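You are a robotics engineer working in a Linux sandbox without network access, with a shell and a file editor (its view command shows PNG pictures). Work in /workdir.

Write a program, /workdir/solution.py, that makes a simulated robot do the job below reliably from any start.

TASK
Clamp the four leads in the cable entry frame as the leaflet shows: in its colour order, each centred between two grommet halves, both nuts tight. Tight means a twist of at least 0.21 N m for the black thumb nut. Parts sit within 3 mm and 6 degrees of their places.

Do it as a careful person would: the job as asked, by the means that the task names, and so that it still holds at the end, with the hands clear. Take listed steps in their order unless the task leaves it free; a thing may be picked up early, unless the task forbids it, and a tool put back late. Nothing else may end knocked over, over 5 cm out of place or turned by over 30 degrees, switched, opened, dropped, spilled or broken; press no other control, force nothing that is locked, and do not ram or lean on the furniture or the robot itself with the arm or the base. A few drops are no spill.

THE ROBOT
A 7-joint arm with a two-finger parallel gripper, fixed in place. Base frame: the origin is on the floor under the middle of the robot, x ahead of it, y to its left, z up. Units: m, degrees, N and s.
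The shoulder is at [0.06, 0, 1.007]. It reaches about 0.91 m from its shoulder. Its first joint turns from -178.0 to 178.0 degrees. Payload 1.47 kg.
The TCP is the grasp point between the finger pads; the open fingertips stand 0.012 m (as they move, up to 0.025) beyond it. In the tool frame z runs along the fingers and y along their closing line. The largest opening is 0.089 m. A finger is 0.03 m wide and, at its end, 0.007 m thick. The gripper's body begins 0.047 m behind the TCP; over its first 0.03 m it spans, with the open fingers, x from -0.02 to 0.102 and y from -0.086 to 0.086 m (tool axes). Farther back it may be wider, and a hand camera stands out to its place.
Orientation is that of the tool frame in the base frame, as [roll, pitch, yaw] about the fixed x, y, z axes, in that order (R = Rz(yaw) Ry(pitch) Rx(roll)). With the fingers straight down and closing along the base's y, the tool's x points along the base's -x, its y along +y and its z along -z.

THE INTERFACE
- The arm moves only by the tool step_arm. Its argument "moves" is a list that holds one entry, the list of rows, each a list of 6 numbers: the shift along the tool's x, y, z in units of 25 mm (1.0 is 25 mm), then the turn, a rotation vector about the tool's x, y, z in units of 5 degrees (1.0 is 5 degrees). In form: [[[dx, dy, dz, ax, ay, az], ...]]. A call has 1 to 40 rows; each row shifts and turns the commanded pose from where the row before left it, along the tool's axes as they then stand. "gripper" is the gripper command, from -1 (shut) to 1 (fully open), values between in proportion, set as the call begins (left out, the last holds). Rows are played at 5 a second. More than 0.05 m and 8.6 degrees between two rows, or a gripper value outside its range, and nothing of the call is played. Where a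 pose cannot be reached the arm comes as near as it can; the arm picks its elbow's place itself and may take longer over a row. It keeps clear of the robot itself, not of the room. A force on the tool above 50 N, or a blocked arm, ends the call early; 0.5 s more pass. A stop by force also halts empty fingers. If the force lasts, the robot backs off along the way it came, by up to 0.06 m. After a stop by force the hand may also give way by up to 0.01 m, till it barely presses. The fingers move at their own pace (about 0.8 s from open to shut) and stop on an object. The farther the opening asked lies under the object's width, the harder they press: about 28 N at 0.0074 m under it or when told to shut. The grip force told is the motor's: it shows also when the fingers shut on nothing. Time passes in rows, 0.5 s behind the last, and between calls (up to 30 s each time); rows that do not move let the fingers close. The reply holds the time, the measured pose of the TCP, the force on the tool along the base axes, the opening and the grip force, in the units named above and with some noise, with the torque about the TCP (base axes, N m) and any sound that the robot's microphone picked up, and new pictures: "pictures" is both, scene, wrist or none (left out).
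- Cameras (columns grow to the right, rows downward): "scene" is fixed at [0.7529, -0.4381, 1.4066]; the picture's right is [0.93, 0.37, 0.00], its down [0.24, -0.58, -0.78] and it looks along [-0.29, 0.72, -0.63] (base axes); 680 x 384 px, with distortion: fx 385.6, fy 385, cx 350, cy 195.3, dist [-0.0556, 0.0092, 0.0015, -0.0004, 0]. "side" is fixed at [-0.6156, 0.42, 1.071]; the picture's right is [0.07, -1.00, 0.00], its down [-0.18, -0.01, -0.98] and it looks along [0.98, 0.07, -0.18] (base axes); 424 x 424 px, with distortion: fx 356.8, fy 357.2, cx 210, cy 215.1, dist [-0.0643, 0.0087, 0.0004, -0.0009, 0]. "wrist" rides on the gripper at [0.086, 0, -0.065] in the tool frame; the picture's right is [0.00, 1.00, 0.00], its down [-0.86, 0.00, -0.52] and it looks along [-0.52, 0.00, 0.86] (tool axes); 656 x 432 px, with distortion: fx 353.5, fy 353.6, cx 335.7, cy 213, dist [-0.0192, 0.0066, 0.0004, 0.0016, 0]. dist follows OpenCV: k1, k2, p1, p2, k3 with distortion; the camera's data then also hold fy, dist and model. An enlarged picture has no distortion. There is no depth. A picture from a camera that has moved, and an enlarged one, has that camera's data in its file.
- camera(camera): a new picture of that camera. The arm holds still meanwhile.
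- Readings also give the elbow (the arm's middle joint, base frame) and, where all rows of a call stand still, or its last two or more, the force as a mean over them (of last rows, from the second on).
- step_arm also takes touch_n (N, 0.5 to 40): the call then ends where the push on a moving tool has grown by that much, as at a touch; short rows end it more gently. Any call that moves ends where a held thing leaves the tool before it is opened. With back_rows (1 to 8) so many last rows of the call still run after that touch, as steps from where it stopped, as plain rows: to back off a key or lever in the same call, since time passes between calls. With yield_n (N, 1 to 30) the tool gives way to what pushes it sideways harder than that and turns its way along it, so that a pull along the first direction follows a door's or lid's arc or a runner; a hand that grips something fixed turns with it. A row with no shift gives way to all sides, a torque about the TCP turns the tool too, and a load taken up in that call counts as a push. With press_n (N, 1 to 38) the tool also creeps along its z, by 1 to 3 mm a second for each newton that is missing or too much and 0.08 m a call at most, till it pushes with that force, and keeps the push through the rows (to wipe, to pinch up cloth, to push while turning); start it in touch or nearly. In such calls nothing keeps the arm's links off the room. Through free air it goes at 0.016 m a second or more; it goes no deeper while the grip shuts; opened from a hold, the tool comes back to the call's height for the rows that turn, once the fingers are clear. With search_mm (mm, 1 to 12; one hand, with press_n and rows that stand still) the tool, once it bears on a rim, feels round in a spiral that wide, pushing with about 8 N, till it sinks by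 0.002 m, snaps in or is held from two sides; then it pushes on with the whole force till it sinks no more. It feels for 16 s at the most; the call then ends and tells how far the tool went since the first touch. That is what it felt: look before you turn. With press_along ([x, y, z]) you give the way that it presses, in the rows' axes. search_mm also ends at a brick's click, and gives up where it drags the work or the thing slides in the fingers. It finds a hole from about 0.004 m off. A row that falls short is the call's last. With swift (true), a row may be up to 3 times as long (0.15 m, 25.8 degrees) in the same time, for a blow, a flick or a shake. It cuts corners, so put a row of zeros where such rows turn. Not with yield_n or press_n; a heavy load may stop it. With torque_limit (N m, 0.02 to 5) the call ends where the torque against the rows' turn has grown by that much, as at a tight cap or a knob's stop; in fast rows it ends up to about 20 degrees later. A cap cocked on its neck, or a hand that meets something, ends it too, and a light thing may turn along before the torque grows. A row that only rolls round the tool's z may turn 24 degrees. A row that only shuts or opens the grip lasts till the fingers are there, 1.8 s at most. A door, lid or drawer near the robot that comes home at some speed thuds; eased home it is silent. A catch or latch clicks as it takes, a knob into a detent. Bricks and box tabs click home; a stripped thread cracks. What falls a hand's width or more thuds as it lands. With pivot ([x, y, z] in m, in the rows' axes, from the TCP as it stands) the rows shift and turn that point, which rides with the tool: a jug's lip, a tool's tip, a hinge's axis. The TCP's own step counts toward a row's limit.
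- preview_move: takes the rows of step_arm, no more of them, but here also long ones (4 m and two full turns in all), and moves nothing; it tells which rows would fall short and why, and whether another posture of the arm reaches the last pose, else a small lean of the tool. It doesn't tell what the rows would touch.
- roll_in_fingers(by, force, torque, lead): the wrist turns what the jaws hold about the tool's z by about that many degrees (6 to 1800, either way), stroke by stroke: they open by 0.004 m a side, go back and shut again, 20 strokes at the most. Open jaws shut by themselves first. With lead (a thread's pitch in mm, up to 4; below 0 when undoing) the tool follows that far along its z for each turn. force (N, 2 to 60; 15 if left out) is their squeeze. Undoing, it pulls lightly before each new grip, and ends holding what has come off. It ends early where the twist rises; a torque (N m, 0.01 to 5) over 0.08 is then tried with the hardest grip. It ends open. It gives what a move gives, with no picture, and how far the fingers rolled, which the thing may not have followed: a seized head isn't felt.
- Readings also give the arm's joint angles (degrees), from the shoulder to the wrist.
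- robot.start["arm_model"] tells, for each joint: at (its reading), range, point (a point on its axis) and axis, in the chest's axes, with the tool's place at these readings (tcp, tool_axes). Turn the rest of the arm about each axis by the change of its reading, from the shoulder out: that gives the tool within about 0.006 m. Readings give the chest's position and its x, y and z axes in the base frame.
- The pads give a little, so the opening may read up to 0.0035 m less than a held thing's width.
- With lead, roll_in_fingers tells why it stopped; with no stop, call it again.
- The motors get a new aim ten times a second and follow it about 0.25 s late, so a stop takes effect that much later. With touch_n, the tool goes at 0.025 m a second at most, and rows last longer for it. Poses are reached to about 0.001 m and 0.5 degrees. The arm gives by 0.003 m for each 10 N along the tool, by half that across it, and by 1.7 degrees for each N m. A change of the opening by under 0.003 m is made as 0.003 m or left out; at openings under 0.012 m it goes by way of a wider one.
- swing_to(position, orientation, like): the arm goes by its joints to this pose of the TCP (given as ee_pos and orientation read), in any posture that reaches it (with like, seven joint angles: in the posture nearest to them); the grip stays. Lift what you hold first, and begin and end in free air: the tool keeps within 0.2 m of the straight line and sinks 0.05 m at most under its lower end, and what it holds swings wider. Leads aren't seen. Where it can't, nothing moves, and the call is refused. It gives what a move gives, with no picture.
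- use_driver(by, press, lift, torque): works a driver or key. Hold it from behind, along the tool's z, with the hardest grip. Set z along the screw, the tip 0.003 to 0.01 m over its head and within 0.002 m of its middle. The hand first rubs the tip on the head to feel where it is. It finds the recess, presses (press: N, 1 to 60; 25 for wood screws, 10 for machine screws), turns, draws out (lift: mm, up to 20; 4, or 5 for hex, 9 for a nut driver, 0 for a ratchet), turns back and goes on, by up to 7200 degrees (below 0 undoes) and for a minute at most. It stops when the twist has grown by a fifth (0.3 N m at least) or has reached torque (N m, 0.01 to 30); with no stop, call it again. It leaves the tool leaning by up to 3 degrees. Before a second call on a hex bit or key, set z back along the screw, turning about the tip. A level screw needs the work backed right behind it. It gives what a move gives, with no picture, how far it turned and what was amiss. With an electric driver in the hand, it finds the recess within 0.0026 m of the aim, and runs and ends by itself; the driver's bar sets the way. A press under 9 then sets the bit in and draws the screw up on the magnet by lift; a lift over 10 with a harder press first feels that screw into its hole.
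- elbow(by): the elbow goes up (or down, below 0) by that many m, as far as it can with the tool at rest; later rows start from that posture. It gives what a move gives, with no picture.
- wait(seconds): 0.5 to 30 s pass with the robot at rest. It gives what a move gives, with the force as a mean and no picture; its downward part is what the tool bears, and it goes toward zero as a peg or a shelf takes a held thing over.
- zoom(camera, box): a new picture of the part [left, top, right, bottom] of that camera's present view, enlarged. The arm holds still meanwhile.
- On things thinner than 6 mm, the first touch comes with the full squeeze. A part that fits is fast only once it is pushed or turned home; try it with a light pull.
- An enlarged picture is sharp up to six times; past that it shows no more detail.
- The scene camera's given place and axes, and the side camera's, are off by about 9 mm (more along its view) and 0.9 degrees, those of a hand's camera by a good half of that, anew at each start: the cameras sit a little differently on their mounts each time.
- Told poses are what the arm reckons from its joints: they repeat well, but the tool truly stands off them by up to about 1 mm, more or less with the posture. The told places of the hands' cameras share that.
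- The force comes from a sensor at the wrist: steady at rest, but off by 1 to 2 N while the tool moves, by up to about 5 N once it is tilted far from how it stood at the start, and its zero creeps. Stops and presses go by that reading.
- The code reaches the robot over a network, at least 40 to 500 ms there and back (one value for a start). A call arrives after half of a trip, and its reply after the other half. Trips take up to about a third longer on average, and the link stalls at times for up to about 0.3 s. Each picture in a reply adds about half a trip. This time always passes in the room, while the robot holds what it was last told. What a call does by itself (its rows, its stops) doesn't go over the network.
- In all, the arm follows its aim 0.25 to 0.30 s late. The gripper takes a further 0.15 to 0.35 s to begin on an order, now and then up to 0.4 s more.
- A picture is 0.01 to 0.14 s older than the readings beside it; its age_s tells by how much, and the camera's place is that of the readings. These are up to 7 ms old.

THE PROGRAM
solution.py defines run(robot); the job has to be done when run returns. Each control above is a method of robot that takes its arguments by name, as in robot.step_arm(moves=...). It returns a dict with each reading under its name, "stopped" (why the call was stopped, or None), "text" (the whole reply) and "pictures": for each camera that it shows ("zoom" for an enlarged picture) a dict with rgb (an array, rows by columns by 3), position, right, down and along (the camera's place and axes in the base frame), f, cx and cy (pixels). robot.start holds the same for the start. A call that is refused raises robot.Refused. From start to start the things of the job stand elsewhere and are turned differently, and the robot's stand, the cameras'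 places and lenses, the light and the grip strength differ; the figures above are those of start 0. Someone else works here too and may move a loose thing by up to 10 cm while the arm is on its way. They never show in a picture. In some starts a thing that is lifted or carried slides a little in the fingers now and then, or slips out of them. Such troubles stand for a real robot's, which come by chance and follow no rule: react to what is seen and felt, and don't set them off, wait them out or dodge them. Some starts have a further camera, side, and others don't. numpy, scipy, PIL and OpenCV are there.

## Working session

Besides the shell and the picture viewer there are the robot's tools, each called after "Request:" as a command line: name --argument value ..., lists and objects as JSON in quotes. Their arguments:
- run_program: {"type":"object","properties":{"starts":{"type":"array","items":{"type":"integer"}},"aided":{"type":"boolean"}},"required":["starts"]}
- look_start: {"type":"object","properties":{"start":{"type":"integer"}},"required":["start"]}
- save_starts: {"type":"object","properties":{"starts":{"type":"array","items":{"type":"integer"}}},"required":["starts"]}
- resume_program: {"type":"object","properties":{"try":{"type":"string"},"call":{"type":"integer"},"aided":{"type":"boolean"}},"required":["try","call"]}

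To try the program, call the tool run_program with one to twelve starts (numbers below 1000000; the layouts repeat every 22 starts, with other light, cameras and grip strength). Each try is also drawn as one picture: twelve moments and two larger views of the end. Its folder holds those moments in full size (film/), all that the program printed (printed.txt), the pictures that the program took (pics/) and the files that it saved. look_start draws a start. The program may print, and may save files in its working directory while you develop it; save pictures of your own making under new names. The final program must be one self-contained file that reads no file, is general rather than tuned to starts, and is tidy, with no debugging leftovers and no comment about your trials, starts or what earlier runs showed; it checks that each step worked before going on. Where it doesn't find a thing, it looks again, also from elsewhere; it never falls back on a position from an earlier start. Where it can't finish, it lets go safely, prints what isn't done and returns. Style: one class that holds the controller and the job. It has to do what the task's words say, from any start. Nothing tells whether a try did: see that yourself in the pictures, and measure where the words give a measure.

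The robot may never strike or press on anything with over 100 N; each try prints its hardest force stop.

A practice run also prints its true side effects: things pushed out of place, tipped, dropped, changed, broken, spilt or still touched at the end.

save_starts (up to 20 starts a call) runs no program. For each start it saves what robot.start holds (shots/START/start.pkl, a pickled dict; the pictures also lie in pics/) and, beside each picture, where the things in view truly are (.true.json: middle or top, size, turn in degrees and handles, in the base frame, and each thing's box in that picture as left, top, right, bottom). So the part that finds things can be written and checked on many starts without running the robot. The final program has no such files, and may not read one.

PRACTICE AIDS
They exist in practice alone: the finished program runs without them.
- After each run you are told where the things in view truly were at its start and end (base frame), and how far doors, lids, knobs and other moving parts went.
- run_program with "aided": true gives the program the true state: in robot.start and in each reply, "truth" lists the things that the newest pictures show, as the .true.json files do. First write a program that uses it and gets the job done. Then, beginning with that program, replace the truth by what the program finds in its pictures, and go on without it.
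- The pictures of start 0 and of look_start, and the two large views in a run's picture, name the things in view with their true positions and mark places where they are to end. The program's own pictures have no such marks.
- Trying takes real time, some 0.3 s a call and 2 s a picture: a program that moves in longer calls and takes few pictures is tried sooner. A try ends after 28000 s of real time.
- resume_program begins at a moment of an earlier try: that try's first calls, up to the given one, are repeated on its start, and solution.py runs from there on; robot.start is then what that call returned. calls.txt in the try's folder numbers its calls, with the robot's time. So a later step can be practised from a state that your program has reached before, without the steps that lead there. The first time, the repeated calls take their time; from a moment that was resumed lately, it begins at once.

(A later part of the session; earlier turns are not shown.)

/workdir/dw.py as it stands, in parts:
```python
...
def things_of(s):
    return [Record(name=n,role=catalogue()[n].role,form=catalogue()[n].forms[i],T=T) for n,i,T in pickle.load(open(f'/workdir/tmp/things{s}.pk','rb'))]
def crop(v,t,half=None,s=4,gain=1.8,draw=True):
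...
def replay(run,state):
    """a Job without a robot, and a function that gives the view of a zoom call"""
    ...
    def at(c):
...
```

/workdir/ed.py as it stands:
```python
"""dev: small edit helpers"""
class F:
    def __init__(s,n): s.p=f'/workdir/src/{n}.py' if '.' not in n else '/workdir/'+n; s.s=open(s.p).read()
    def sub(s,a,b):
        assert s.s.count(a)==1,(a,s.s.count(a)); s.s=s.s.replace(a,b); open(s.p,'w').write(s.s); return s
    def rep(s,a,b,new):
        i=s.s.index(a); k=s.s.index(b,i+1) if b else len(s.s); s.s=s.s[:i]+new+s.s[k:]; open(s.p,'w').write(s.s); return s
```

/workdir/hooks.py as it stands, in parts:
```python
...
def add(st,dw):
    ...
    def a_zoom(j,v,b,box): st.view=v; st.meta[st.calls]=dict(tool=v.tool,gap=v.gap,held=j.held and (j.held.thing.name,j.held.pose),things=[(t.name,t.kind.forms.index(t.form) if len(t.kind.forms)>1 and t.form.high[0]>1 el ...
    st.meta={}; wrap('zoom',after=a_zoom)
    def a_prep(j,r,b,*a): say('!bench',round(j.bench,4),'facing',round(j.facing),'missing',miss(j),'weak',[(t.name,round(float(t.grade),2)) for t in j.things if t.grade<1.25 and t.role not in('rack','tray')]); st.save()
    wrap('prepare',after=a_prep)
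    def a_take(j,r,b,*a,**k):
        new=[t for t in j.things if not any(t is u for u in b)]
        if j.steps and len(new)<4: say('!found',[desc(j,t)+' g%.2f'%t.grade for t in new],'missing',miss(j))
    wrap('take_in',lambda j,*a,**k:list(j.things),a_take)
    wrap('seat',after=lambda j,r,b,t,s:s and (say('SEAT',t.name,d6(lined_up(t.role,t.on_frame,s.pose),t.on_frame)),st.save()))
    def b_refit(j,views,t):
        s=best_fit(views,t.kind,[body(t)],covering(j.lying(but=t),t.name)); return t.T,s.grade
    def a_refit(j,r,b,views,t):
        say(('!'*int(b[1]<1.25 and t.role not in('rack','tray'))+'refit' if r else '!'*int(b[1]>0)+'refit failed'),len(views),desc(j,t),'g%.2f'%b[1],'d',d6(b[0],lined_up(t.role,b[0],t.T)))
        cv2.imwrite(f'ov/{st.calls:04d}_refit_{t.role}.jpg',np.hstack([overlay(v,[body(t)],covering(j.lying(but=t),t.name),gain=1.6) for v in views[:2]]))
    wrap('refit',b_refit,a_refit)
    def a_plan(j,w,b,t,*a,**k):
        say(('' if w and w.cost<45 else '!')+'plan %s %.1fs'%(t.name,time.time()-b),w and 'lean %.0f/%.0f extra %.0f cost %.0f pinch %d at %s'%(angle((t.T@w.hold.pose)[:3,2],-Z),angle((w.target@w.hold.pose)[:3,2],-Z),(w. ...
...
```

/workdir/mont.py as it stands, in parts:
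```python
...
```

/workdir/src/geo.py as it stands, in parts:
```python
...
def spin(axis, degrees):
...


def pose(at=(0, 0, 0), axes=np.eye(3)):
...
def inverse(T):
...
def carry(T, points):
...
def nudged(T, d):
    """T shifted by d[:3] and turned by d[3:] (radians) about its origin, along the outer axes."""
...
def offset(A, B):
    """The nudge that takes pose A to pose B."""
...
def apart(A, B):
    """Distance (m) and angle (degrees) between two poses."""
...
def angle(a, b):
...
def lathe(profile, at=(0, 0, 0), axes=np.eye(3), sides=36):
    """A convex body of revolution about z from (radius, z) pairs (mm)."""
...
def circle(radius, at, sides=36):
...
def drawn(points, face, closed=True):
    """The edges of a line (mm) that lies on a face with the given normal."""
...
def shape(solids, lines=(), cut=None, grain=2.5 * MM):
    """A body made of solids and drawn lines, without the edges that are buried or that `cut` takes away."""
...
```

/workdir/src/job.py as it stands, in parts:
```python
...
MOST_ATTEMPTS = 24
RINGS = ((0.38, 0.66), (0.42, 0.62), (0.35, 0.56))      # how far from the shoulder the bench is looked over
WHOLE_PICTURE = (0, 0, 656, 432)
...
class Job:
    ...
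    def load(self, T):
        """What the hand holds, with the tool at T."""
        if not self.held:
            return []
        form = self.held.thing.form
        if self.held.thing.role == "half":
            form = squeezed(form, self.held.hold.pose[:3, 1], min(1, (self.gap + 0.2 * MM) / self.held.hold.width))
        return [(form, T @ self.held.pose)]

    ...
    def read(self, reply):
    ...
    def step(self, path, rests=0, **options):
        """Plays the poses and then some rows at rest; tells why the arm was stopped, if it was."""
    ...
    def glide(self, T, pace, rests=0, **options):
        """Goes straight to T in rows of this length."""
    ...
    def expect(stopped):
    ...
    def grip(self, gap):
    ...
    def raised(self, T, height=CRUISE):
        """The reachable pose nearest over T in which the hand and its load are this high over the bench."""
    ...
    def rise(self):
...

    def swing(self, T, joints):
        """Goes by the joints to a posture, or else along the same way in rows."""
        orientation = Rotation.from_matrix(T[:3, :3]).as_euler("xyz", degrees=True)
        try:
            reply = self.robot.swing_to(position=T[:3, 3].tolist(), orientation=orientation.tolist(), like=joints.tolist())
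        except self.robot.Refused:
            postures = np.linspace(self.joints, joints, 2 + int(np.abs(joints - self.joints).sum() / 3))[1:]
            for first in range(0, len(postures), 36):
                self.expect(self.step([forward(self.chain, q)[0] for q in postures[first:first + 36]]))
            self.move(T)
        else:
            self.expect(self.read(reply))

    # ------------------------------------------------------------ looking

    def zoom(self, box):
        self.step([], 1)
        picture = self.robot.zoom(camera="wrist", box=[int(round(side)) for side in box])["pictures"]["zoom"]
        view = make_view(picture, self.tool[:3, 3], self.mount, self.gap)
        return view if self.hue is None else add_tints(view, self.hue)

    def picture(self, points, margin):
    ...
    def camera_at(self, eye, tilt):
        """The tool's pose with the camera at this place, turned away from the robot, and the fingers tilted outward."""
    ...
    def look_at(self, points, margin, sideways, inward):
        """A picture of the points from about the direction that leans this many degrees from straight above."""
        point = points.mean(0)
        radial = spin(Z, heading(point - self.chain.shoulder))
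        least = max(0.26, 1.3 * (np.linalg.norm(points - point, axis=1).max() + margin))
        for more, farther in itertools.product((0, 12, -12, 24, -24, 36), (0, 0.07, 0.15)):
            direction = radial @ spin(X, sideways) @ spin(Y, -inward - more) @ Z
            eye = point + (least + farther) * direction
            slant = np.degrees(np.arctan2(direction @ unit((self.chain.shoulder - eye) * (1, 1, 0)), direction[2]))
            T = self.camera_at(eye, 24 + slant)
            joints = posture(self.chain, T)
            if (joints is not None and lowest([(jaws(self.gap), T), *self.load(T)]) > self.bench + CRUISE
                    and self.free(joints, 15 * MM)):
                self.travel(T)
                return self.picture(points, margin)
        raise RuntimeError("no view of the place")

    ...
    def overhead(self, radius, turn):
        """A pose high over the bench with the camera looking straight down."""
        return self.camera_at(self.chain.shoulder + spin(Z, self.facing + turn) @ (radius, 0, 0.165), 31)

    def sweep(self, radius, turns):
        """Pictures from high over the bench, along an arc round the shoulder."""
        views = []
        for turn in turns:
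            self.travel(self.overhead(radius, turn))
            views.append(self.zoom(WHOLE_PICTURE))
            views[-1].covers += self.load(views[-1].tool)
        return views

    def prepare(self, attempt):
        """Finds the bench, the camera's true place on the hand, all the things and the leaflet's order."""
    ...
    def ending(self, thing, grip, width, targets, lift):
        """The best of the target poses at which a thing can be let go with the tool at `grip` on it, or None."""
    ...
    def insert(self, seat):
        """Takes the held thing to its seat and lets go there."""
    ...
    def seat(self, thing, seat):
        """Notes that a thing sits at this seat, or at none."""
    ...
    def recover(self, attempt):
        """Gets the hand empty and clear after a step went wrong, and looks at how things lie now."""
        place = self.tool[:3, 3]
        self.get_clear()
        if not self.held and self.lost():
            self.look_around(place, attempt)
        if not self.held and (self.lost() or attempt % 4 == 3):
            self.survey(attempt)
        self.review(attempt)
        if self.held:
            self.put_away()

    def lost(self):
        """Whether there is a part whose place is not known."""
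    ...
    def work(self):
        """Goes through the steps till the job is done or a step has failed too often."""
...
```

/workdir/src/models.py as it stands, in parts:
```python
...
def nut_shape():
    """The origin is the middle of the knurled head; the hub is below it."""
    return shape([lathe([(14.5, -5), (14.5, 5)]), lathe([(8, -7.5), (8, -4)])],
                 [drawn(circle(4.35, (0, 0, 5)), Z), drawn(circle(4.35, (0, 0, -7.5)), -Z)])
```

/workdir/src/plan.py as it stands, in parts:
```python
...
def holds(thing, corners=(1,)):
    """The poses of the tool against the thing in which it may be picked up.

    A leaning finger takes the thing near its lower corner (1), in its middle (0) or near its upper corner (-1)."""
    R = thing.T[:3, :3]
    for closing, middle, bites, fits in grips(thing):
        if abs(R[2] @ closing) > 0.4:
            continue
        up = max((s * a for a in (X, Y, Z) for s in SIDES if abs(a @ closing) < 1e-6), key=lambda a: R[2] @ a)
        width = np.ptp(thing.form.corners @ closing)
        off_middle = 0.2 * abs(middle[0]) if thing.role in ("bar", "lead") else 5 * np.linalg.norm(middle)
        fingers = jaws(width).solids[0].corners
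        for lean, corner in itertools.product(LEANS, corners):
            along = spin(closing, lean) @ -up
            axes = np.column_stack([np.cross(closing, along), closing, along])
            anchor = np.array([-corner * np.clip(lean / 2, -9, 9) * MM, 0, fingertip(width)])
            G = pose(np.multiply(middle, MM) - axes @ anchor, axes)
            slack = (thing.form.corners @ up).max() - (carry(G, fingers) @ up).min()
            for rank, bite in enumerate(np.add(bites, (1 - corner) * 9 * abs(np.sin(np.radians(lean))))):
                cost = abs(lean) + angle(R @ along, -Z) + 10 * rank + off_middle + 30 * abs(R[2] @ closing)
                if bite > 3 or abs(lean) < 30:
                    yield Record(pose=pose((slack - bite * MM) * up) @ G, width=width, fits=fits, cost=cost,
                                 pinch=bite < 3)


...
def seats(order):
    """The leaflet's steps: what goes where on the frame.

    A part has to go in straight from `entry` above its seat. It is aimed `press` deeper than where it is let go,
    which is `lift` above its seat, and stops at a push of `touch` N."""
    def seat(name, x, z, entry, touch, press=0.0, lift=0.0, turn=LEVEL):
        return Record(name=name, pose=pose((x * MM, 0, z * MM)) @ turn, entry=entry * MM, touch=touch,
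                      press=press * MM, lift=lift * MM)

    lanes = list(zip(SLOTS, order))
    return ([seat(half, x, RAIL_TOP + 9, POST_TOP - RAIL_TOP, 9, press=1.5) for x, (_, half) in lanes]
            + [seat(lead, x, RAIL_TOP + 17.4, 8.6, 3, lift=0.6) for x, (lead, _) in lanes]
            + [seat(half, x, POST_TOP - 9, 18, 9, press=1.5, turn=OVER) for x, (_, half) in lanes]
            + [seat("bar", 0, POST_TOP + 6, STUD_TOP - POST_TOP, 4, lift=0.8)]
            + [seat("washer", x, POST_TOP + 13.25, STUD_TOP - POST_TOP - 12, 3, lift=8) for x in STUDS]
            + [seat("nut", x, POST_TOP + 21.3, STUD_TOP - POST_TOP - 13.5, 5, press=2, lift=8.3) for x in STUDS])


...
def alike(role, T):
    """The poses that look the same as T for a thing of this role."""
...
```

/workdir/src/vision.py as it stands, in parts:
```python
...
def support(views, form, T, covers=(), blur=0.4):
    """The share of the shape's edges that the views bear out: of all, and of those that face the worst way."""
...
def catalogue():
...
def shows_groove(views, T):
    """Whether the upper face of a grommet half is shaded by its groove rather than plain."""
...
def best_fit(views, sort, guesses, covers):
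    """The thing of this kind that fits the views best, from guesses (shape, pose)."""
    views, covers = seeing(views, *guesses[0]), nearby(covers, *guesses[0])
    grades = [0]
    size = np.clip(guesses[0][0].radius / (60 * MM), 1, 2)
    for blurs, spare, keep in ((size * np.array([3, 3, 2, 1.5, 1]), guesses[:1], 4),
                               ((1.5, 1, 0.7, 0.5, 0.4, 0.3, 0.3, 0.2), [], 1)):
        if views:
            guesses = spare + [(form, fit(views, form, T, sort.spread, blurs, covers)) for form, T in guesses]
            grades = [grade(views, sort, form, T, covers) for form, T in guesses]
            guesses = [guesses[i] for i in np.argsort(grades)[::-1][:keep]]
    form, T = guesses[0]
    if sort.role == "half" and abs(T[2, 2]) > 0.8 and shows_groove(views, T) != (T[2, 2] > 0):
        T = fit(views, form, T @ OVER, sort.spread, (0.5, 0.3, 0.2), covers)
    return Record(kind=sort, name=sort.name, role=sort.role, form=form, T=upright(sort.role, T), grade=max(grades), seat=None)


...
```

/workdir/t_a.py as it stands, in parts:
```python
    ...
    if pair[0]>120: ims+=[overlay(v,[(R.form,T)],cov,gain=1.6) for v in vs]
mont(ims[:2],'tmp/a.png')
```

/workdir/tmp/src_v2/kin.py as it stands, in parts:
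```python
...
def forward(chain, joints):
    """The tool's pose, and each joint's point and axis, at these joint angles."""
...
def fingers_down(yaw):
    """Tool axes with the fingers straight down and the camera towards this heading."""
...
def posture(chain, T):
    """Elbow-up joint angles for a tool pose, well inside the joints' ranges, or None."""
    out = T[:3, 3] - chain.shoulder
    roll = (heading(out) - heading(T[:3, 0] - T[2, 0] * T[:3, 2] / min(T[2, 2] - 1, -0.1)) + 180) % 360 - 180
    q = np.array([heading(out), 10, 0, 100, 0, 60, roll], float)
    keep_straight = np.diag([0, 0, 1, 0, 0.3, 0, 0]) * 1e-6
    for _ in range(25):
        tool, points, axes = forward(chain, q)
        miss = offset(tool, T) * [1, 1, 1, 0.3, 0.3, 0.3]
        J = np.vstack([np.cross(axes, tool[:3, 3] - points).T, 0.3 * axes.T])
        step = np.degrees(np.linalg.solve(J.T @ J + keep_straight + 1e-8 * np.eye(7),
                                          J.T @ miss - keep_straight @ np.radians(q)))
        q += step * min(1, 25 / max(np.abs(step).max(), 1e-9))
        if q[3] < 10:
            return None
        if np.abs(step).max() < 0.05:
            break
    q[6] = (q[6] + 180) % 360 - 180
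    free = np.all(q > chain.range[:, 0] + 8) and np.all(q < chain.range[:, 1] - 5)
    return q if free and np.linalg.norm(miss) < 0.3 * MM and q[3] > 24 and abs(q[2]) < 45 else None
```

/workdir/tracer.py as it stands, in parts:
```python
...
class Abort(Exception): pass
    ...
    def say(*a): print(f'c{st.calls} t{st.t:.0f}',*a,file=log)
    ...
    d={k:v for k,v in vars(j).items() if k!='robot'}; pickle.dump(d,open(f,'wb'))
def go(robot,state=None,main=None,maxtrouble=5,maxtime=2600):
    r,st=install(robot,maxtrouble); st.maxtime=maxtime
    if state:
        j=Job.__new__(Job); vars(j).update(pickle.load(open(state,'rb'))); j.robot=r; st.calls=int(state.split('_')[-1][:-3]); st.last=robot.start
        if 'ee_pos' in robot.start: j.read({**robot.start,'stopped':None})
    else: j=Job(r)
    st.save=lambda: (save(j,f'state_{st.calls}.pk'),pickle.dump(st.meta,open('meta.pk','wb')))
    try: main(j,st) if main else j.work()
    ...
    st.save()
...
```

```bash
cd /workdir && cat > tmp/e.py <<'E'
from ed import F
F('models').sub('''    return shape([lathe([(14.5, -5), (14.5, 5)]), lathe([(8, -7.5), (8, -4)])],
                 [drawn(circle(4.35, (0, 0, 5)), Z), drawn(circle(4.35, (0, 0, -7.5)), -Z)])''','''    return shape([lathe([(14.3, -5), (14.3, 5)]), lathe([(8, -7.5), (8, -4)])],
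                 [drawn(circle(4.3, (0, 0, 5)), Z), drawn(circle(4.3, (0, 0, -7.5)), -Z)])''')
F('plan').sub('STUD_TOP - POST_TOP - 13.5, 5, press=2, lift=8.3)','STUD_TOP - POST_TOP - 12, 5, press=2, lift=9.4)')
F('hooks.py').sub('a>7','a>st.maxattempt').sub("say('SEAT',t.name,","say('SEAT',j.steps.index(s) if 0 else [x is s for x in j.steps].index(True),t.name,")
F('tracer.py').sub('maxtrouble=5,maxtime=2600):','maxtrouble=5,maxtime=2600,maxattempt=9):').sub('st.maxtime=maxtime','st.maxtime=maxtime; st.maxattempt=maxattempt')
E
./py tmp/e.py; cat >> tracer.py <<'E'
def dropping(drops,seed=0,upto=17,keep=None):
    """a main that lets the parts for these seats fall on their way (list; repeats allowed)"""
    def main(j,st):
        rng=np.random.default_rng(seed); todo=list(drops); insert=Job.insert
        Job.tighten=lambda j,n:None
        if keep and not j.steps: j.prepare(0); j.steps=[j.steps[i] for i in keep]
        def ins(j,seat):
            i=[x is seat for x in j.steps].index(True)
            if i>=upto: raise Abort()
            if i not in todo: return insert(j,seat)
            todo.remove(i); f=rng.uniform(-.5,1); th=j.held.thing
            end=j.ending(th,inverse(j.held.pose),j.held.hold.width,alike(th.role,j.the('frame').T@seat.pose),seat.lift+3*MM)
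            goal=j.raised(end.target@inverse(j.held.pose)); top=j.raised(j.tool)
            if f<0: d=offset(j.tool,top); j.glide(nudged(j.tool,d*min(1,-2*f)),15*MM); path=[]
            else:
                j.rise(); q=posture(j.chain,goal); q0=j.joints; qf=q0+(q-q0)*f; j.swing(forward(j.chain,qf)[0],qf)
                path=[nudged(j.tool,offset(j.tool,goal)*[1,1,1,0,0,0]/max(apart(j.tool,goal)[0],.1)*.02*k) for k in range(1,5)]
            st.say('!DROP',th.name,'f %.2f'%f,'at',(carry(inverse(j.the('frame').T),(j.tool@j.held.pose)[:3,3])/MM).round())
            j.step(path,3,gripper=float(np.clip(2*(j.gap+.012)/OPEN-1,-1,1)))
        Job.insert=ins
        j.work()
    return main
E
cat > solution.py <<'E'
import sys; sys.path.insert(0,'/workdir')
import tracer
def run(robot):
    tracer.go(robot,main=tracer.dropping(range(17),1),maxtrouble=30,maxtime=3500,maxattempt=8)
E
./py -c "import tracer"
```

```text
(no output)
```

Request:
run_program --starts '[3]'

```text
start 3: the program ran to its end; ended at 1318 s after 825 calls; force stops 0; side effects: none; picture: runs/035_start3/film.png
truly, at the start (base frame, m): 
truly, at the end (base frame, m): 
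ABORT
fitted 6 tight 0 calls 808 t 1318.1 real 1312 cpu 155 troubles 15
```

```bash
cd /workdir && grep -E '!|SEAT' runs/035_start3/log.txt | grep -v -E 'TROUBLE.*slipped|SOUND|left the tool|!recover' | cut -c1-150
```

```text
c6 t6 !REFUSED swing_to it found no way there; nothing moved {'position': [0.2471795682749833, -0.2835754127425658, 1.071890851012098], 'orientation':
c11 t21 !REFUSED swing_to it found no way there; nothing moved {'position': [0.3714151618723598, -0.13588492231229657, 1.071890851012098], 'orientatio
c42 t64 !REFUSED swing_to it found no way there; nothing moved {'position': [0.3045297973310545, -0.12980647931333808, 1.0643791130596023], 'orientati
c50 t92 !bench 0.7399 facing -6 missing [] weak []
c67 t121 !DROP blue half f 0.27 at [-59. -93. 123.]
c70 t125 !look_around 1
c73 t130 !REFUSED swing_to it found no way there; nothing moved {'position': [0.3109831800644111, -0.17518408231300428, 1.029891838995884], 'orientati
c78 t142 !found ['blue half r51 a-15 z8.8 t1 g1.63'] missing []
c115 t195 SEAT 0 blue half -0.65 -0.00 0.01 0.26 0.22 0.11
c116 t197 !REFUSED swing_to it found no way there; nothing moved {'position': [0.32185096852887357, -0.1378187930067286, 0.9003552438209653], 'orienta
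c121 t213 !REFUSED swing_to it found no way there; nothing moved {'position': [0.21094659504824648, -0.25452048564778823, 0.9003552438209653], 'orient
c136 t248 !DROP black half f 0.93 at [-40.   8. 119.]
c139 t252 !look_around 1
c142 t255 !REFUSED swing_to it found no way there; nothing moved {'position': [0.2962042015265427, -0.14626734596470808, 1.030157889900362], 'orientat
c147 t268 !found ['black half r37 a-15 z20.4 t88 g1.41'] missing []
c159 t281 !plan black half 0.0s None
c159 t281 !lay_ready
c159 t281 !lay_aside
c159 t281 !plan black half 1.5s lean 27/66 extra 12 cost 75 pinch 0 at [0.  1.  8.2]
c180 t322 !plan black half 0.6s None
c180 t322 !lay_ready
c180 t322 !lay_aside
c180 t322 !plan black half 1.3s lean 24/66 extra 12 cost 53 pinch 0 at [0.  0.  0.4]
c226 t406 SEAT 1 black half -0.24 0.08 0.09 0.12 0.41 -0.17
c230 t412 !REFUSED swing_to it found no way there; nothing moved {'position': [0.2499544956467872, -0.18066489766843116, 0.9685075796638195], 'orienta
c244 t436 !DROP blue half f -0.28 at [-57. 130.  84.]
c248 t441 !look_around 1
c251 t445 !REFUSED swing_to it found no way there; nothing moved {'position': [0.2363911462657577, -0.14449694995352688, 0.9799257831513762], 'orienta
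c256 t456 !found ['blue half r30 a-21 z9.2 t0 g1.57'] missing []
c265 t465 !REFUSED swing_to it found no way there; nothing moved {'position': [0.22034871943991363, -0.15518825615907705, 1.0469994735177264], 'orient
c291 t514 SEAT 2 blue half -0.23 0.06 -0.13 -0.06 0.16 -0.41
c298 t521 !plan black half 0.6s None
c298 t521 !lay_ready
c298 t521 !lay_aside
c298 t521 !plan black half 3.5s None
c298 t521 !plan black half 3.2s None
c298 t521 !plan black half 2.9s None
c298 t521 !plan black half 3.1s None
c298 t521 !lay_aside
c330 t593 !DROP black half f 0.92 at [ 46.   1. 119.]
c333 t598 !look_around 2
c339 t604 !found ['black half r42 a-2 z64.9 t1 g1.56'] missing []
c378 t656 SEAT 3 black half 0.29 -0.19 -0.10 -0.01 -0.08 0.22
c395 t680 !DROP orange lead f -0.03 at [299.  30.  58.]
c400 t687 !look_around 1
c406 t692 !found ['orange lead r47 a30 z24.6 t0 g1.56'] missing []
c440 t741 SEAT 4 orange lead -0.22 -0.47 1.28 -1.12 -0.00 0.04
c458 t768 !DROP yellow lead f 0.13 at [182.  44. 120.]
c461 t772 !look_around 1
c467 t780 !found ['yellow lead r44 a20 z7.7 t0 g1.43'] missing []
c492 t820 !load lead 1.61 0.02 -1.46 -0.60 0.02 -0.08 s0.61 w0.40 gap 16.0
c503 t835 SEAT 5 yellow lead 0.38 0.43 1.23 -1.03 -0.00 -0.17
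c521 t862 !DROP green lead f 0.74 at [112. -25. 125.]
c524 t867 !look_around 1
c527 t869 !REFUSED swing_to it found no way there; nothing moved {'position': [0.25916991477361495, -0.09910569514535644, 1.0309257729764232], 'orient
c532 t883 !found ['green lead r46 a2 z37.4 t20 g1.54'] missing []
c544 t899 !plan green lead 0.3s None
c544 t899 !lay_ready
c544 t899 !lay_aside
c552 t912 !TROUBLE pick the green lead is not well in the hand
c568 t933 !plan green lead 0.4s None
c568 t933 !lay_ready
c568 t933 !lay_aside
c576 t947 !TROUBLE pick the green lead is not well in the hand
c580 t953 !survey 3
c580 t953 !REFUSED swing_to it found no way there; nothing moved {'position': [0.22935385326881558, -0.3399324493840053, 1.071890851012098], 'orientat
c615 t997 !found ['green lead r46 a2 z37.4 t20 g1.55'] missing []
c618 t1016 !REFUSED swing_to it found no way there; nothing moved {'position': [0.29997488775283787, -0.13173881845523122, 1.0754541150023136], 'orien
c629 t1037 !plan green lead 0.3s None
c629 t1037 !lay_ready
c629 t1037 !lay_aside
c637 t1050 !TROUBLE pick the green lead is not well in the hand
c653 t1068 !plan green lead 0.4s None
c653 t1068 !lay_ready
c653 t1068 !lay_aside
c661 t1082 !TROUBLE pick the green lead is not well in the hand
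c677 t1102 !plan green lead 0.4s None
c677 t1102 !lay_ready
c677 t1102 !lay_aside
c685 t1115 !TROUBLE pick the green lead is not well in the hand
c692 t1123 !REFUSED swing_to it found no way there; nothing moved {'position': [0.29980407342348325, -0.1317584696316253, 1.0756722532109024], 'orient
c703 t1142 !plan green lead 0.4s None
c703 t1142 !lay_ready
c703 t1142 !lay_aside
c711 t1156 !TROUBLE pick the green lead is not well in the hand
c715 t1162 !survey 7
c715 t1162 !REFUSED swing_to it found no way there; nothing moved {'position': [0.19813746362186038, -0.2772783432343724, 1.071890851012098], 'orienta
c720 t1178 !REFUSED swing_to it found no way there; nothing moved {'position': [0.3410822346648889, -0.13019583136919055, 1.071890851012098], 'orienta
c752 t1217 !found ['green lead r46 a2 z37.2 t20 g1.53'] missing []
c764 t1250 !plan green lead 0.4s None
c764 t1250 !lay_ready
c764 t1250 !lay_aside
c772 t1264 !TROUBLE pick the green lead is not well in the hand
c788 t1284 !plan green lead 0.4s None
c788 t1284 !lay_ready
c788 t1284 !lay_aside
c796 t1298 !TROUBLE pick the green lead is not well in the hand
c803 t1306 !REFUSED swing_to it found no way there; nothing moved {'position': [0.2999008357105729, -0.1318393204493755, 1.0756000026740222], 'orienta
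```

View /workdir/runs/035_start3/film.png

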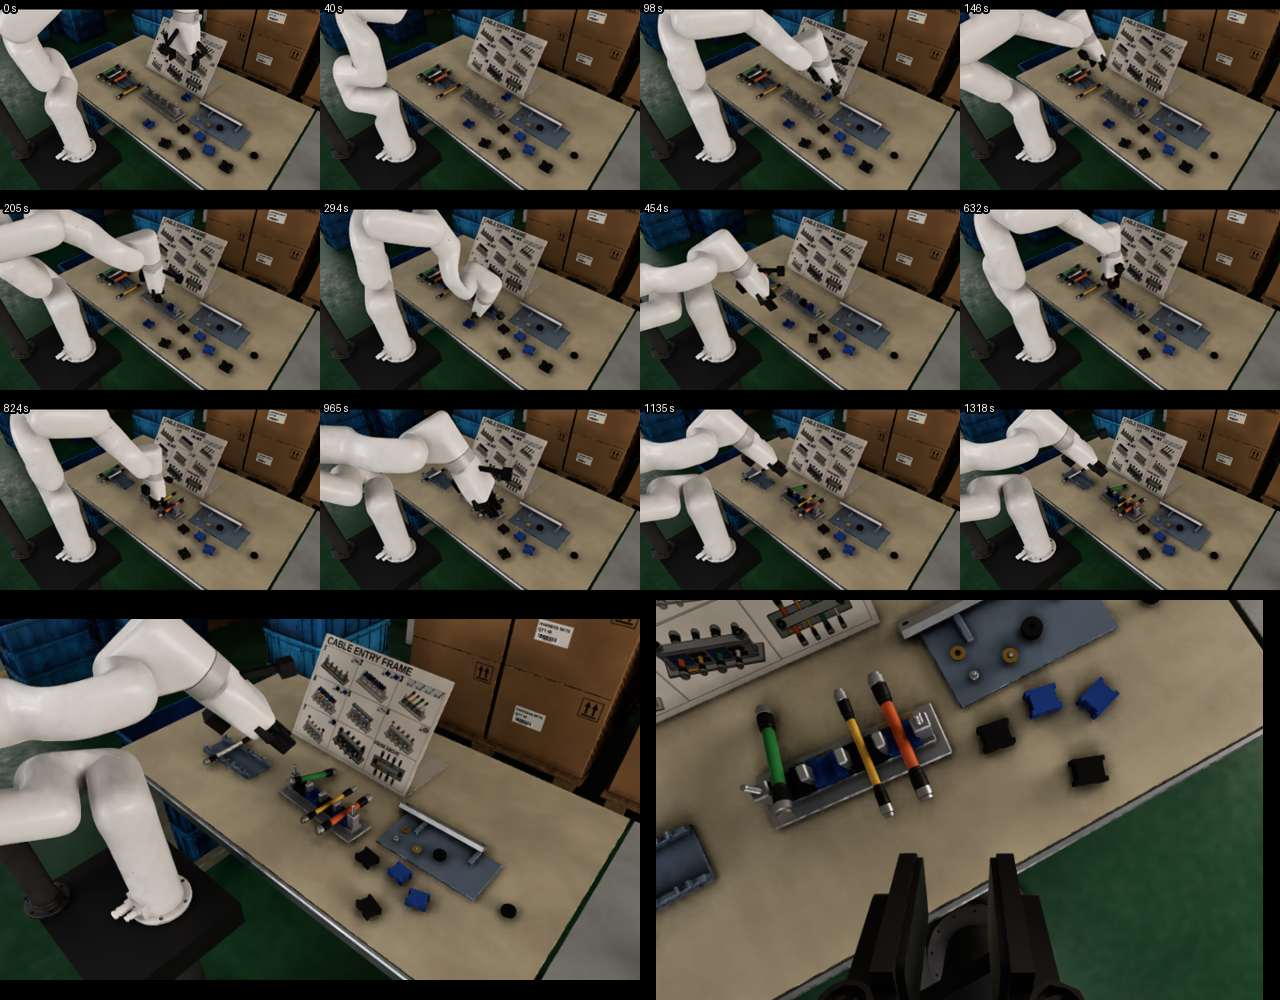

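```bash
cd /workdir && grep REFUSED runs/035_start3/log.txt | sed -E 's/([0-9]\.[0-9]{2})[0-9]+/\1/g; s/!REFUSED swing_to it found no way there; nothing moved//; s/.position.: //; s/.orientation.://' | head -12; sed -n '/^c544/,/^c552/p' runs/035_start3/log.txt | cut -c1-150; grep -c REFUSED runs/*/log.txt | grep -v ':0'
```

```text
c6 t6  {[0.24, -0.28, 1.07],  [180.0, -31.00, -56.57], 'like': [-56.55, -53.19, 0.00, 152.71, -0.00, 49.48, -0.00]} [-14.3, -2.3, 7.6, 114.3, 0.6, 37.1, -0.4]
c11 t21  {[0.37, -0.13, 1.07],  [180.0, -30.99, -23.57], 'like': [-23.55, -53.19, 0.00, 152.71, -0.00, 49.48, -0.00]} [-21.1, -59.1, -24.3, 150.5, -35.1, 58.7, 28.6]
c42 t64  {[0.30, -0.12, 1.06],  [180.0, -37.94, -27.95], 'like': [-27.94, -77.34, -0.00, 165.25, 0.00, 54.13, -0.01]} [-1.4, -9.9, -0.2, 129.2, -0.1, 57.7, 0.1]
c73 t130  {[0.31, -0.17, 1.02],  [180.0, -38.52, -34.91], 'like': [-34.89, -70.15, -0.00, 169.66, 0.00, 41.95, -0.01]} [-11.4, -1.8, 0.8, 126.4, 0.1, 52.7, -0.2]
c116 t197  {[0.32, -0.13, 0.90],  [180.0, -17.72, -27.75], 'like': [-27.74, -46.41, 0.00, 171.70, -0.00, 36.97, -0.00]} [-10.3, 0.3, -8.1, 133.0, -0.2, 46.8, 76.3]
c121 t213  {[0.21, -0.25, 0.90],  [180.0, -17.72, -59.32], 'like': [-59.31, -46.41, 0.00, 171.70, -0.00, 36.97, -0.00]} [-13.8, -47.1, -17.6, 170.8, -20.2, 38.8, 13.7]
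c142 t255  {[0.29, -0.14, 1.03],  [180.0, -37.96, -31.76], 'like': [-31.75, -79.63, -0.00, 171.43, 0.00, 50.22, -0.01]} [-7.4, -7.1, 1.9, 132.2, 0.3, 52.1, -0.1]
c230 t412  {[0.24, -0.18, 0.96],  [180.0, -15.33, -43.56], 'like': [-43.54, -59.98, 0.00, 164.77, -0.00, 59.86, -0.00]} [0.8, -60.3, -0.2, 165.0, -0.1, 59.7, 0.1]
c251 t445  {[0.23, -0.14, 0.97],  [180.0, -26.22, -39.31], 'like': [-39.31, -86.24, -0.00, 174.27, 0.00, 65.74, -0.01]} [-12.1, -31.9, 0.0, 153.2, -0.1, 56.1, 0.2]
c265 t465  {[0.22, -0.15, 1.04],  [180.0, -24.81, -44.05], 'like': [-44.05, -79.04, -0.00, 160.94, 0.00, 73.27, -0.01]} [-12.0, -30.9, -0.2, 154.3, 0.0, 54.2, 0.1]
c527 t869  {[0.25, -0.09, 1.03],  [180.0, -36.46, -26.44], 'like': [-26.44, -97.10, -0.00, 172.48, 0.00, 68.15, -0.01]} [6.4, -18.1, -1.5, 142.7, -0.5, 52.8, 0.5]
c580 t953  {[0.22, -0.33, 1.07],  [180.0, -30.99, -63.51], 'like': [-63.50, -43.48, 0.00, 148.08, -0.00, 44.39, -0.00]} [0.2, 8.5, 1.2, 121.7, 0.1, 53.6, 3.5]
c544 t899 frame d -0.20 -0.03 -0.47 0.00 -0.02 -0.01 z 0.12 s0.65 w0.64
c544 t899 refit 2 green lead r46 a2 z38.0 t20 g1.54 d -0.09 -0.07 0.56 -0.02 0.07 -0.07
c544 t899 !plan green lead 0.3s None
c544 t899 !lay_ready
c544 t899 !lay_aside
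c544 t899 plan green lead 0.1s lean 12/8 extra 12 cost 22 pinch 0 at [ 0.   4.  -9.3]
c552 t912 !TROUBLE pick the green lead is not well in the hand
runs/035_start3/log.txt:17
```

```bash
cd /workdir && sed -n '/^c147/,/^c226/p;/^c291/,/^c330/p' runs/035_start3/log.txt | grep -v -E 'frame d|REFUSED|load' | cut -c1-130; cat > tmp/a.py <<'E'
from dw import *
j,at,cs=replay('035_start3',50)
for r in (.26,.3,.34,.38):
    print(r,[(h,tilt,None if (q:=posture(j.chain,pose((.06+r,0,j.bench+h),fingers_down(0)@spin(Y,tilt)))) is None else round(q[1])) for h in (.03,.135,.17) for tilt in (0,-16)])
for r,t in ((.38,31),(.42,31),(.42,22),(.45,22),(.45,15),(.48,20),(.5,31)):
    print(r,t,posture(j.chain,j.camera_at(j.chain.shoulder+(r,0,.165),t)).round())
for s in range(22):
    print(s,round(min(np.linalg.norm(T[:2,3]-[.06,0]) for n,i,T in pickle.load(open(f'tmp/things{s}.pk','rb')) if n!='leaflet'),2),end='; ')
E
./py tmp/a.py
```

```text
c147 t268 !found ['black half r37 a-15 z20.4 t88 g1.41'] missing []
c147 t268 review 1
c159 t281 refit 2 black half r37 a-14 z22.0 t89 g1.39 d 0.45 0.71 1.64 1.73 -6.17 -0.25
c159 t281 !plan black half 0.0s None
c159 t281 !lay_ready
c159 t281 !lay_aside
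c159 t281 !plan black half 1.5s lean 27/66 extra 12 cost 75 pinch 0 at [0.  1.  8.2]
c168 t297 picked d 0.33 -0.56 0.20 0.31 0.02 -0.05 gap 41.6
c171 t309 release at [-197.2  116.6   10. ] F [0.5 0.6 2.1] M [ 13.  71. -39.]
c180 t322 refit 2 black half r38 a-41 z8.4 t180 g1.42 d -0.24 0.21 -0.64 105.72 -145.57 -0.05
c180 t322 !plan black half 0.6s None
c180 t322 !lay_ready
c180 t322 !lay_aside
c180 t322 !plan black half 1.3s lean 24/66 extra 12 cost 53 pinch 0 at [0.  0.  0.4]
c189 t339 picked d -0.02 -0.27 0.55 0.05 0.03 0.01 gap 32.8
c192 t351 release at [-197.8  116.7   22.3] F [0.2 0.2 1.1] M [ 19. -12.  -6.]
c201 t362 refit 2 black half r58 a-57 z8.5 t0 g1.57 d 0.05 -0.04 0.58 -0.59 -0.35 0.15
c201 t362 plan black half 0.0s lean 0/0 extra 12 cost 7 pinch 0 at [ 0.  0. -5.]
c210 t380 picked d 0.07 0.16 0.54 0.28 -0.04 0.03 gap 32.8
c222 t402 release at [-24.   -0.3  28.5] F [1. 2. 5.] M [-47.  93. -31.]
c291 t514 refit 1 blue half r42 a-6 z29.3 t0 g1.60 d 0.06 -0.19 -0.06 -0.23 -0.04 -0.42
c291 t514 SEAT 2 blue half -0.23 0.06 -0.13 -0.06 0.16 -0.41
c298 t521 refit 2 black half r38 a-42 z21.2 t90 g1.48 d -0.56 -0.19 -0.26 -0.01 -0.00 -0.21
c298 t521 !plan black half 0.6s None
c298 t521 !lay_ready
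c298 t521 !lay_aside
c298 t521 !plan black half 3.5s None
c298 t521 !plan black half 3.2s None
c298 t521 !plan black half 2.9s None
c298 t521 !plan black half 3.1s None
c298 t521 !lay_aside
c298 t521 plan black half 0.3s lean 8/62 extra 12 cost 23 pinch 0 at [-9.2  0.  -4. ]
c307 t550 picked d 0.06 -0.06 -0.02 0.14 0.04 -0.12 gap 32.8
c310 t559 release at [-197.7  116.5   14.9] F [-0.   0.   1.2] M [ 58.  37. -10.]
c319 t572 refit 2 black half r38 a-42 z8.8 t0 g1.48 d -2.83 -1.67 -0.19 -0.04 -0.01 -0.81
c319 t572 plan black half 0.0s lean 0/0 extra 12 cost 5 pinch 0 at [ 0.  0. -5.]
c328 t588 picked d -0.08 0.00 0.05 0.15 0.03 -0.00 gap 32.8
c330 t593 !DROP black half f 0.92 at [ 46.   1. 119.]
0.26 [(0.03, 0, -14), (0.03, -16, -3), (0.135, 0, -37), (0.135, -16, -21), (0.17, 0, -41), (0.17, -16, -24)]
0.3 [(0.03, 0, -6), (0.03, -16, 3), (0.135, 0, -26), (0.135, -16, -12), (0.17, 0, -30), (0.17, -16, -16)]
0.34 [(0.03, 0, 1), (0.03, -16, 9), (0.135, 0, -17), (0.135, -16, -5), (0.17, 0, -21), (0.17, -16, -8)]
0.38 [(0.03, 0, 7), (0.03, -16, 15), (0.135, 0, -9), (0.135, -16, 2), (0.17, 0, -13), (0.17, -16, -1)]
0.38 31 [  0. -53.   0. 153.  -0.  49.  -0.]
0.42 31 [  0. -43.   0. 148.  -0.  44.  -0.]
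0.42 22 [  0. -40.   0. 140.  -0.  58.  -0.]
0.45 22 [  0. -34.   0. 137.  -0.  55.  -0.]
0.45 15 [  0. -31.   0. 130.  -0.  65.  -0.]
0.48 20 [  0. -27.   0. 130.  -0.  56.  -0.]
0.5 31 [  0. -26.   0. 137.  -0.  38.  -0.]
0 0.47; 1 0.33; 2 0.35; 3 0.3; 4 0.46; 5 0.32; 6 0.33; 7 0.38; 8 0.26; 9 0.38; 10 0.45; 11 0.29; 12 0.37; 13 0.32; 14 0.27; 15 0.33; 16 0.32; 17 0.28; 18 0.25; 19 0.25; 20 0.35; 21 0.37; 
```

```bash
cd /workdir && cat > tmp/e.py <<'E'
from ed import F
F('kin').sub('''    """Elbow-up joint angles for a tool pose, well inside the joints' ranges, or None."""''','''    """Elbow-up joint angles for a tool pose, well inside their ranges and with the elbow over the stand, or None."""''').sub('''    free = np.all(q > chain.range[:, 0] + 8) and np.all(q < chain.range[:, 1] - 5)
    return q if free and np.linalg.norm(miss) < 0.3 * MM and q[3] > 24 and abs(q[2]) < 45 else None''','''    free = np.all(q > chain.range[:, 0] + 8) and np.all(q < chain.range[:, 1] - 5)
    return q if free and np.linalg.norm(miss) < 0.3 * MM and q[1] > -38 and abs(q[2]) < 45 and q[3] > 24 else None''')
j=F('job')
j.sub('((0.38, 0.66), (0.42, 0.62), (0.35, 0.56))','((0.45, 0.66), (0.48, 0.62), (0.44, 0.57))')
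j.rep('''        """A pose high over the bench with the camera looking''','''    def sweep''','''        """A pose high over the bench with the camera looking straight down, or a little inward near the robot."""
        eye = self.chain.shoulder + spin(Z, self.facing + turn) @ (radius, 0, 0.165)
        return self.camera_at(eye, min(31, 31 + 190 * (radius - 0.52)))

''')
j.rep('''    def swing(self''','''    # ------------------------------------------------------------ looking''','''    def swing(self, T, joints, splits=2):
        """Goes by the joints to a posture, in shorter legs if need be, or else to any posture with the tool at T."""
        goal = dict(position=T[:3, 3].tolist(),
                    orientation=Rotation.from_matrix(T[:3, :3]).as_euler("xyz", degrees=True).tolist())
        try:
            reply = self.robot.swing_to(**goal, like=joints.tolist())
        except self.robot.Refused:
            halfway = (self.joints + joints) / 2
            if splits and np.abs(joints - halfway).max() > 15:
                self.swing(forward(self.chain, halfway)[0], halfway, splits - 1)
                return self.swing(T, joints, splits - 1)
            reply = self.robot.swing_to(**goal)
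        self.expect(self.read(reply))

''')
j.sub('itertools.product((0, 12, -12, 24, -24, 36), (0, 0.07, 0.15))','itertools.product(sorted(range(48, -61, -12), key=abs), (0, 0.07, 0.15))')
j.sub('''        if not self.held and self.lost():
            self.look_around''','''        if not self.held:
            self.grip(OPEN)
        if not self.held and self.lost():
            self.look_around''')
p=F('plan')
p.sub('''        width = np.ptp(thing.form.corners @ closing)
''','''        points = thing.form.points - np.multiply(middle, MM)
        between = points[np.abs(points @ np.cross(closing, up)) < 16 * MM]
        width = np.ptp(between @ closing)
''').sub('slack = (thing.form.corners @ up).max() -','slack = (thing.form.corners @ up).max() -')
v=F('vision')
v.sub('''    if sort.role == "half" and abs(T[2, 2]) > 0.8 and shows_groove(views, T) != (T[2, 2] > 0):
        T = fit(views, form, T @ OVER, sort.spread, (0.5, 0.3, 0.2), covers)
''','''    if sort.role == "half" and views:
        other = fit(views, form, T @ OVER, sort.spread, (0.5, 0.3, 0.2), covers)
        if abs(T[2, 2]) > 0.8:
            T = T if shows_groove(views, T) == (T[2, 2] > 0) else other
        else:
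            T = max((T, other), key=lambda U: support(views, form, U, covers)[0])
''')
E
./py tmp/e.py; cat > tmp/a.py <<'E'
from dw import *
K=catalogue()
for n in ('green lead','nut','washer','blue half','bar'):
    t=Record(role=K[n].role,form=K[n].forms[0],T=np.eye(4)); t0=time.time(); print(n,sorted({round(h.width/MM,1) for h in holds(t)}),round(time.time()-t0,2))
for state,c0 in ((226,(147,159)),(291,())):
    pass
j,at,cs=replay('035_start3',226)
meta=pickle.load(open('runs/035_start3/meta.pk','rb')); out=[]
for c in (159,298):
    pair=[x for x in cs if x<=c][-2:]; vs=[at(x) for x in pair]
    n,i,T,_=[t for t in meta[pair[1]]['things'] if t[0]=='black half' and abs(t[2][2,2])<.5][0]
    f=K[n].forms[0]; s=best_fit(vs,K[n],[(f,T)],[]); print(angle(s.T[:3,2],T[:3,2]),s.grade,[support(vs,f,U)[0] for U in (s.T,fit(vs,f,s.T@OVER,K[n].spread,(.5,.3,.2)))])
    out+=[cv2.resize(crop(v,s,s=2,gain=2.4),(320,320)) for v in vs]
cv2.imwrite('tmp/a.png',np.hstack(out))
E
./py tmp/a.py
```

```text
green lead [np.float64(15.0), np.float64(21.0)] 0.04
nut [np.float64(28.5), np.float64(28.6)] 0.19
washer [np.float64(20.9), np.float64(21.0)] 0.17
blue half [np.float64(33.6), np.float64(43.0)] 0.03
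bar [np.float64(30.0)] 0.06
178.84655849639137 1.397124659468777 [np.float64(0.6179087724286672), np.float64(0.5557637947983226)]
0.21183576011053926 1.477668449991078 [np.float64(0.6374615615843878), np.float64(0.6026782717750644)]
```

View /workdir/tmp/a.png

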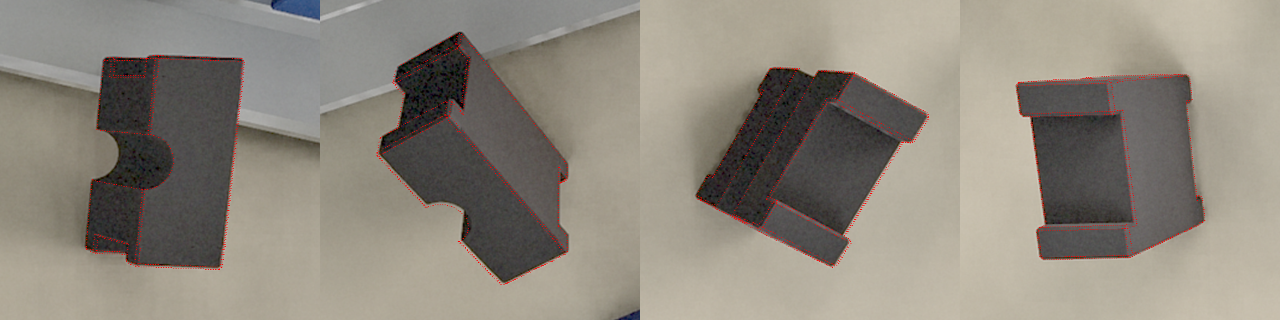

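```bash
cd /workdir && cat > tmp/e.py <<'E'
from ed import F
F('plan').rep('''        points = thing.form.points - np''','''        off_middle''','''        between = [s.corners for s in thing.form.solids
                   if abs((s.middle - np.multiply(middle, MM)) @ np.cross(closing, up)) < s.radius + 16 * MM]
        width = np.ptp(np.vstack(between) @ closing)
''')
F('tracer.py').sub('upto=17,keep=None):','upto=17,keep=None,recover=False):').sub('''        Job.insert=ins
''','''        Job.insert=ins
        if recover: j.recover(1)
''')
E
./py tmp/e.py; ./py tmp/a.py | head -5; cat > solution.py <<'E'
import sys; sys.path.insert(0,'/workdir')
import tracer
def run(robot):
    tracer.go(robot,'/workdir/runs/035_start3/state_552.pk',main=tracer.dropping(range(7,17),2,recover=True),maxtrouble=30,maxtime=4000,maxattempt=7)
E
cat > lg <<'E'
#!/bin/bash
for d in /workdir/runs/$1*; do echo "== $(basename $d)"; grep -E '!|SEAT' $d/log.txt | grep -v -E 'TROUBLE.*slipped|SOUND|left the tool|!recover|!lay_ready|!look_around' | sed -E 's/ t[0-9]+ !?/ /' | cut -c1-${2:-120}; [ -f $d/exc.txt ] && tail -8 $d/exc.txt; done
E
chmod +x lg
```

```text
green lead [np.float64(15.0), np.float64(21.0)] 0.04
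nut [np.float64(28.5), np.float64(28.6)] 0.18
washer [np.float64(20.9), np.float64(21.0)] 0.17
blue half [np.float64(34.0), np.float64(43.0)] 0.03
bar [np.float64(30.0)] 0.05
```

Request:
resume_program --try "035_start3" --call 552

```text
start 3: the program ran to its end; ended at 1267 s after 291 calls; force stops 1, the hardest at 50 N; side effects: none; picture: runs/036_start3/film.png
truly, at the start (base frame, m): 
truly, at the end (base frame, m): 
ABORT
fitted 4 tight 0 calls 843 t 1267.2 real 379 cpu 27 troubles 0
```

```bash
cd /workdir; ./lg 036
```

```text
== 036_start3
c563 refit failed 2 yellow lead r42 a-12 z38.8 t1 g0.16 d 0.00 0.00 0.00 0.00 0.00 0.00
c662 refit failed 2 yellow lead r42 a-12 z38.8 t1 g0.13 d 0.00 0.00 0.00 0.00 0.00 0.00
```

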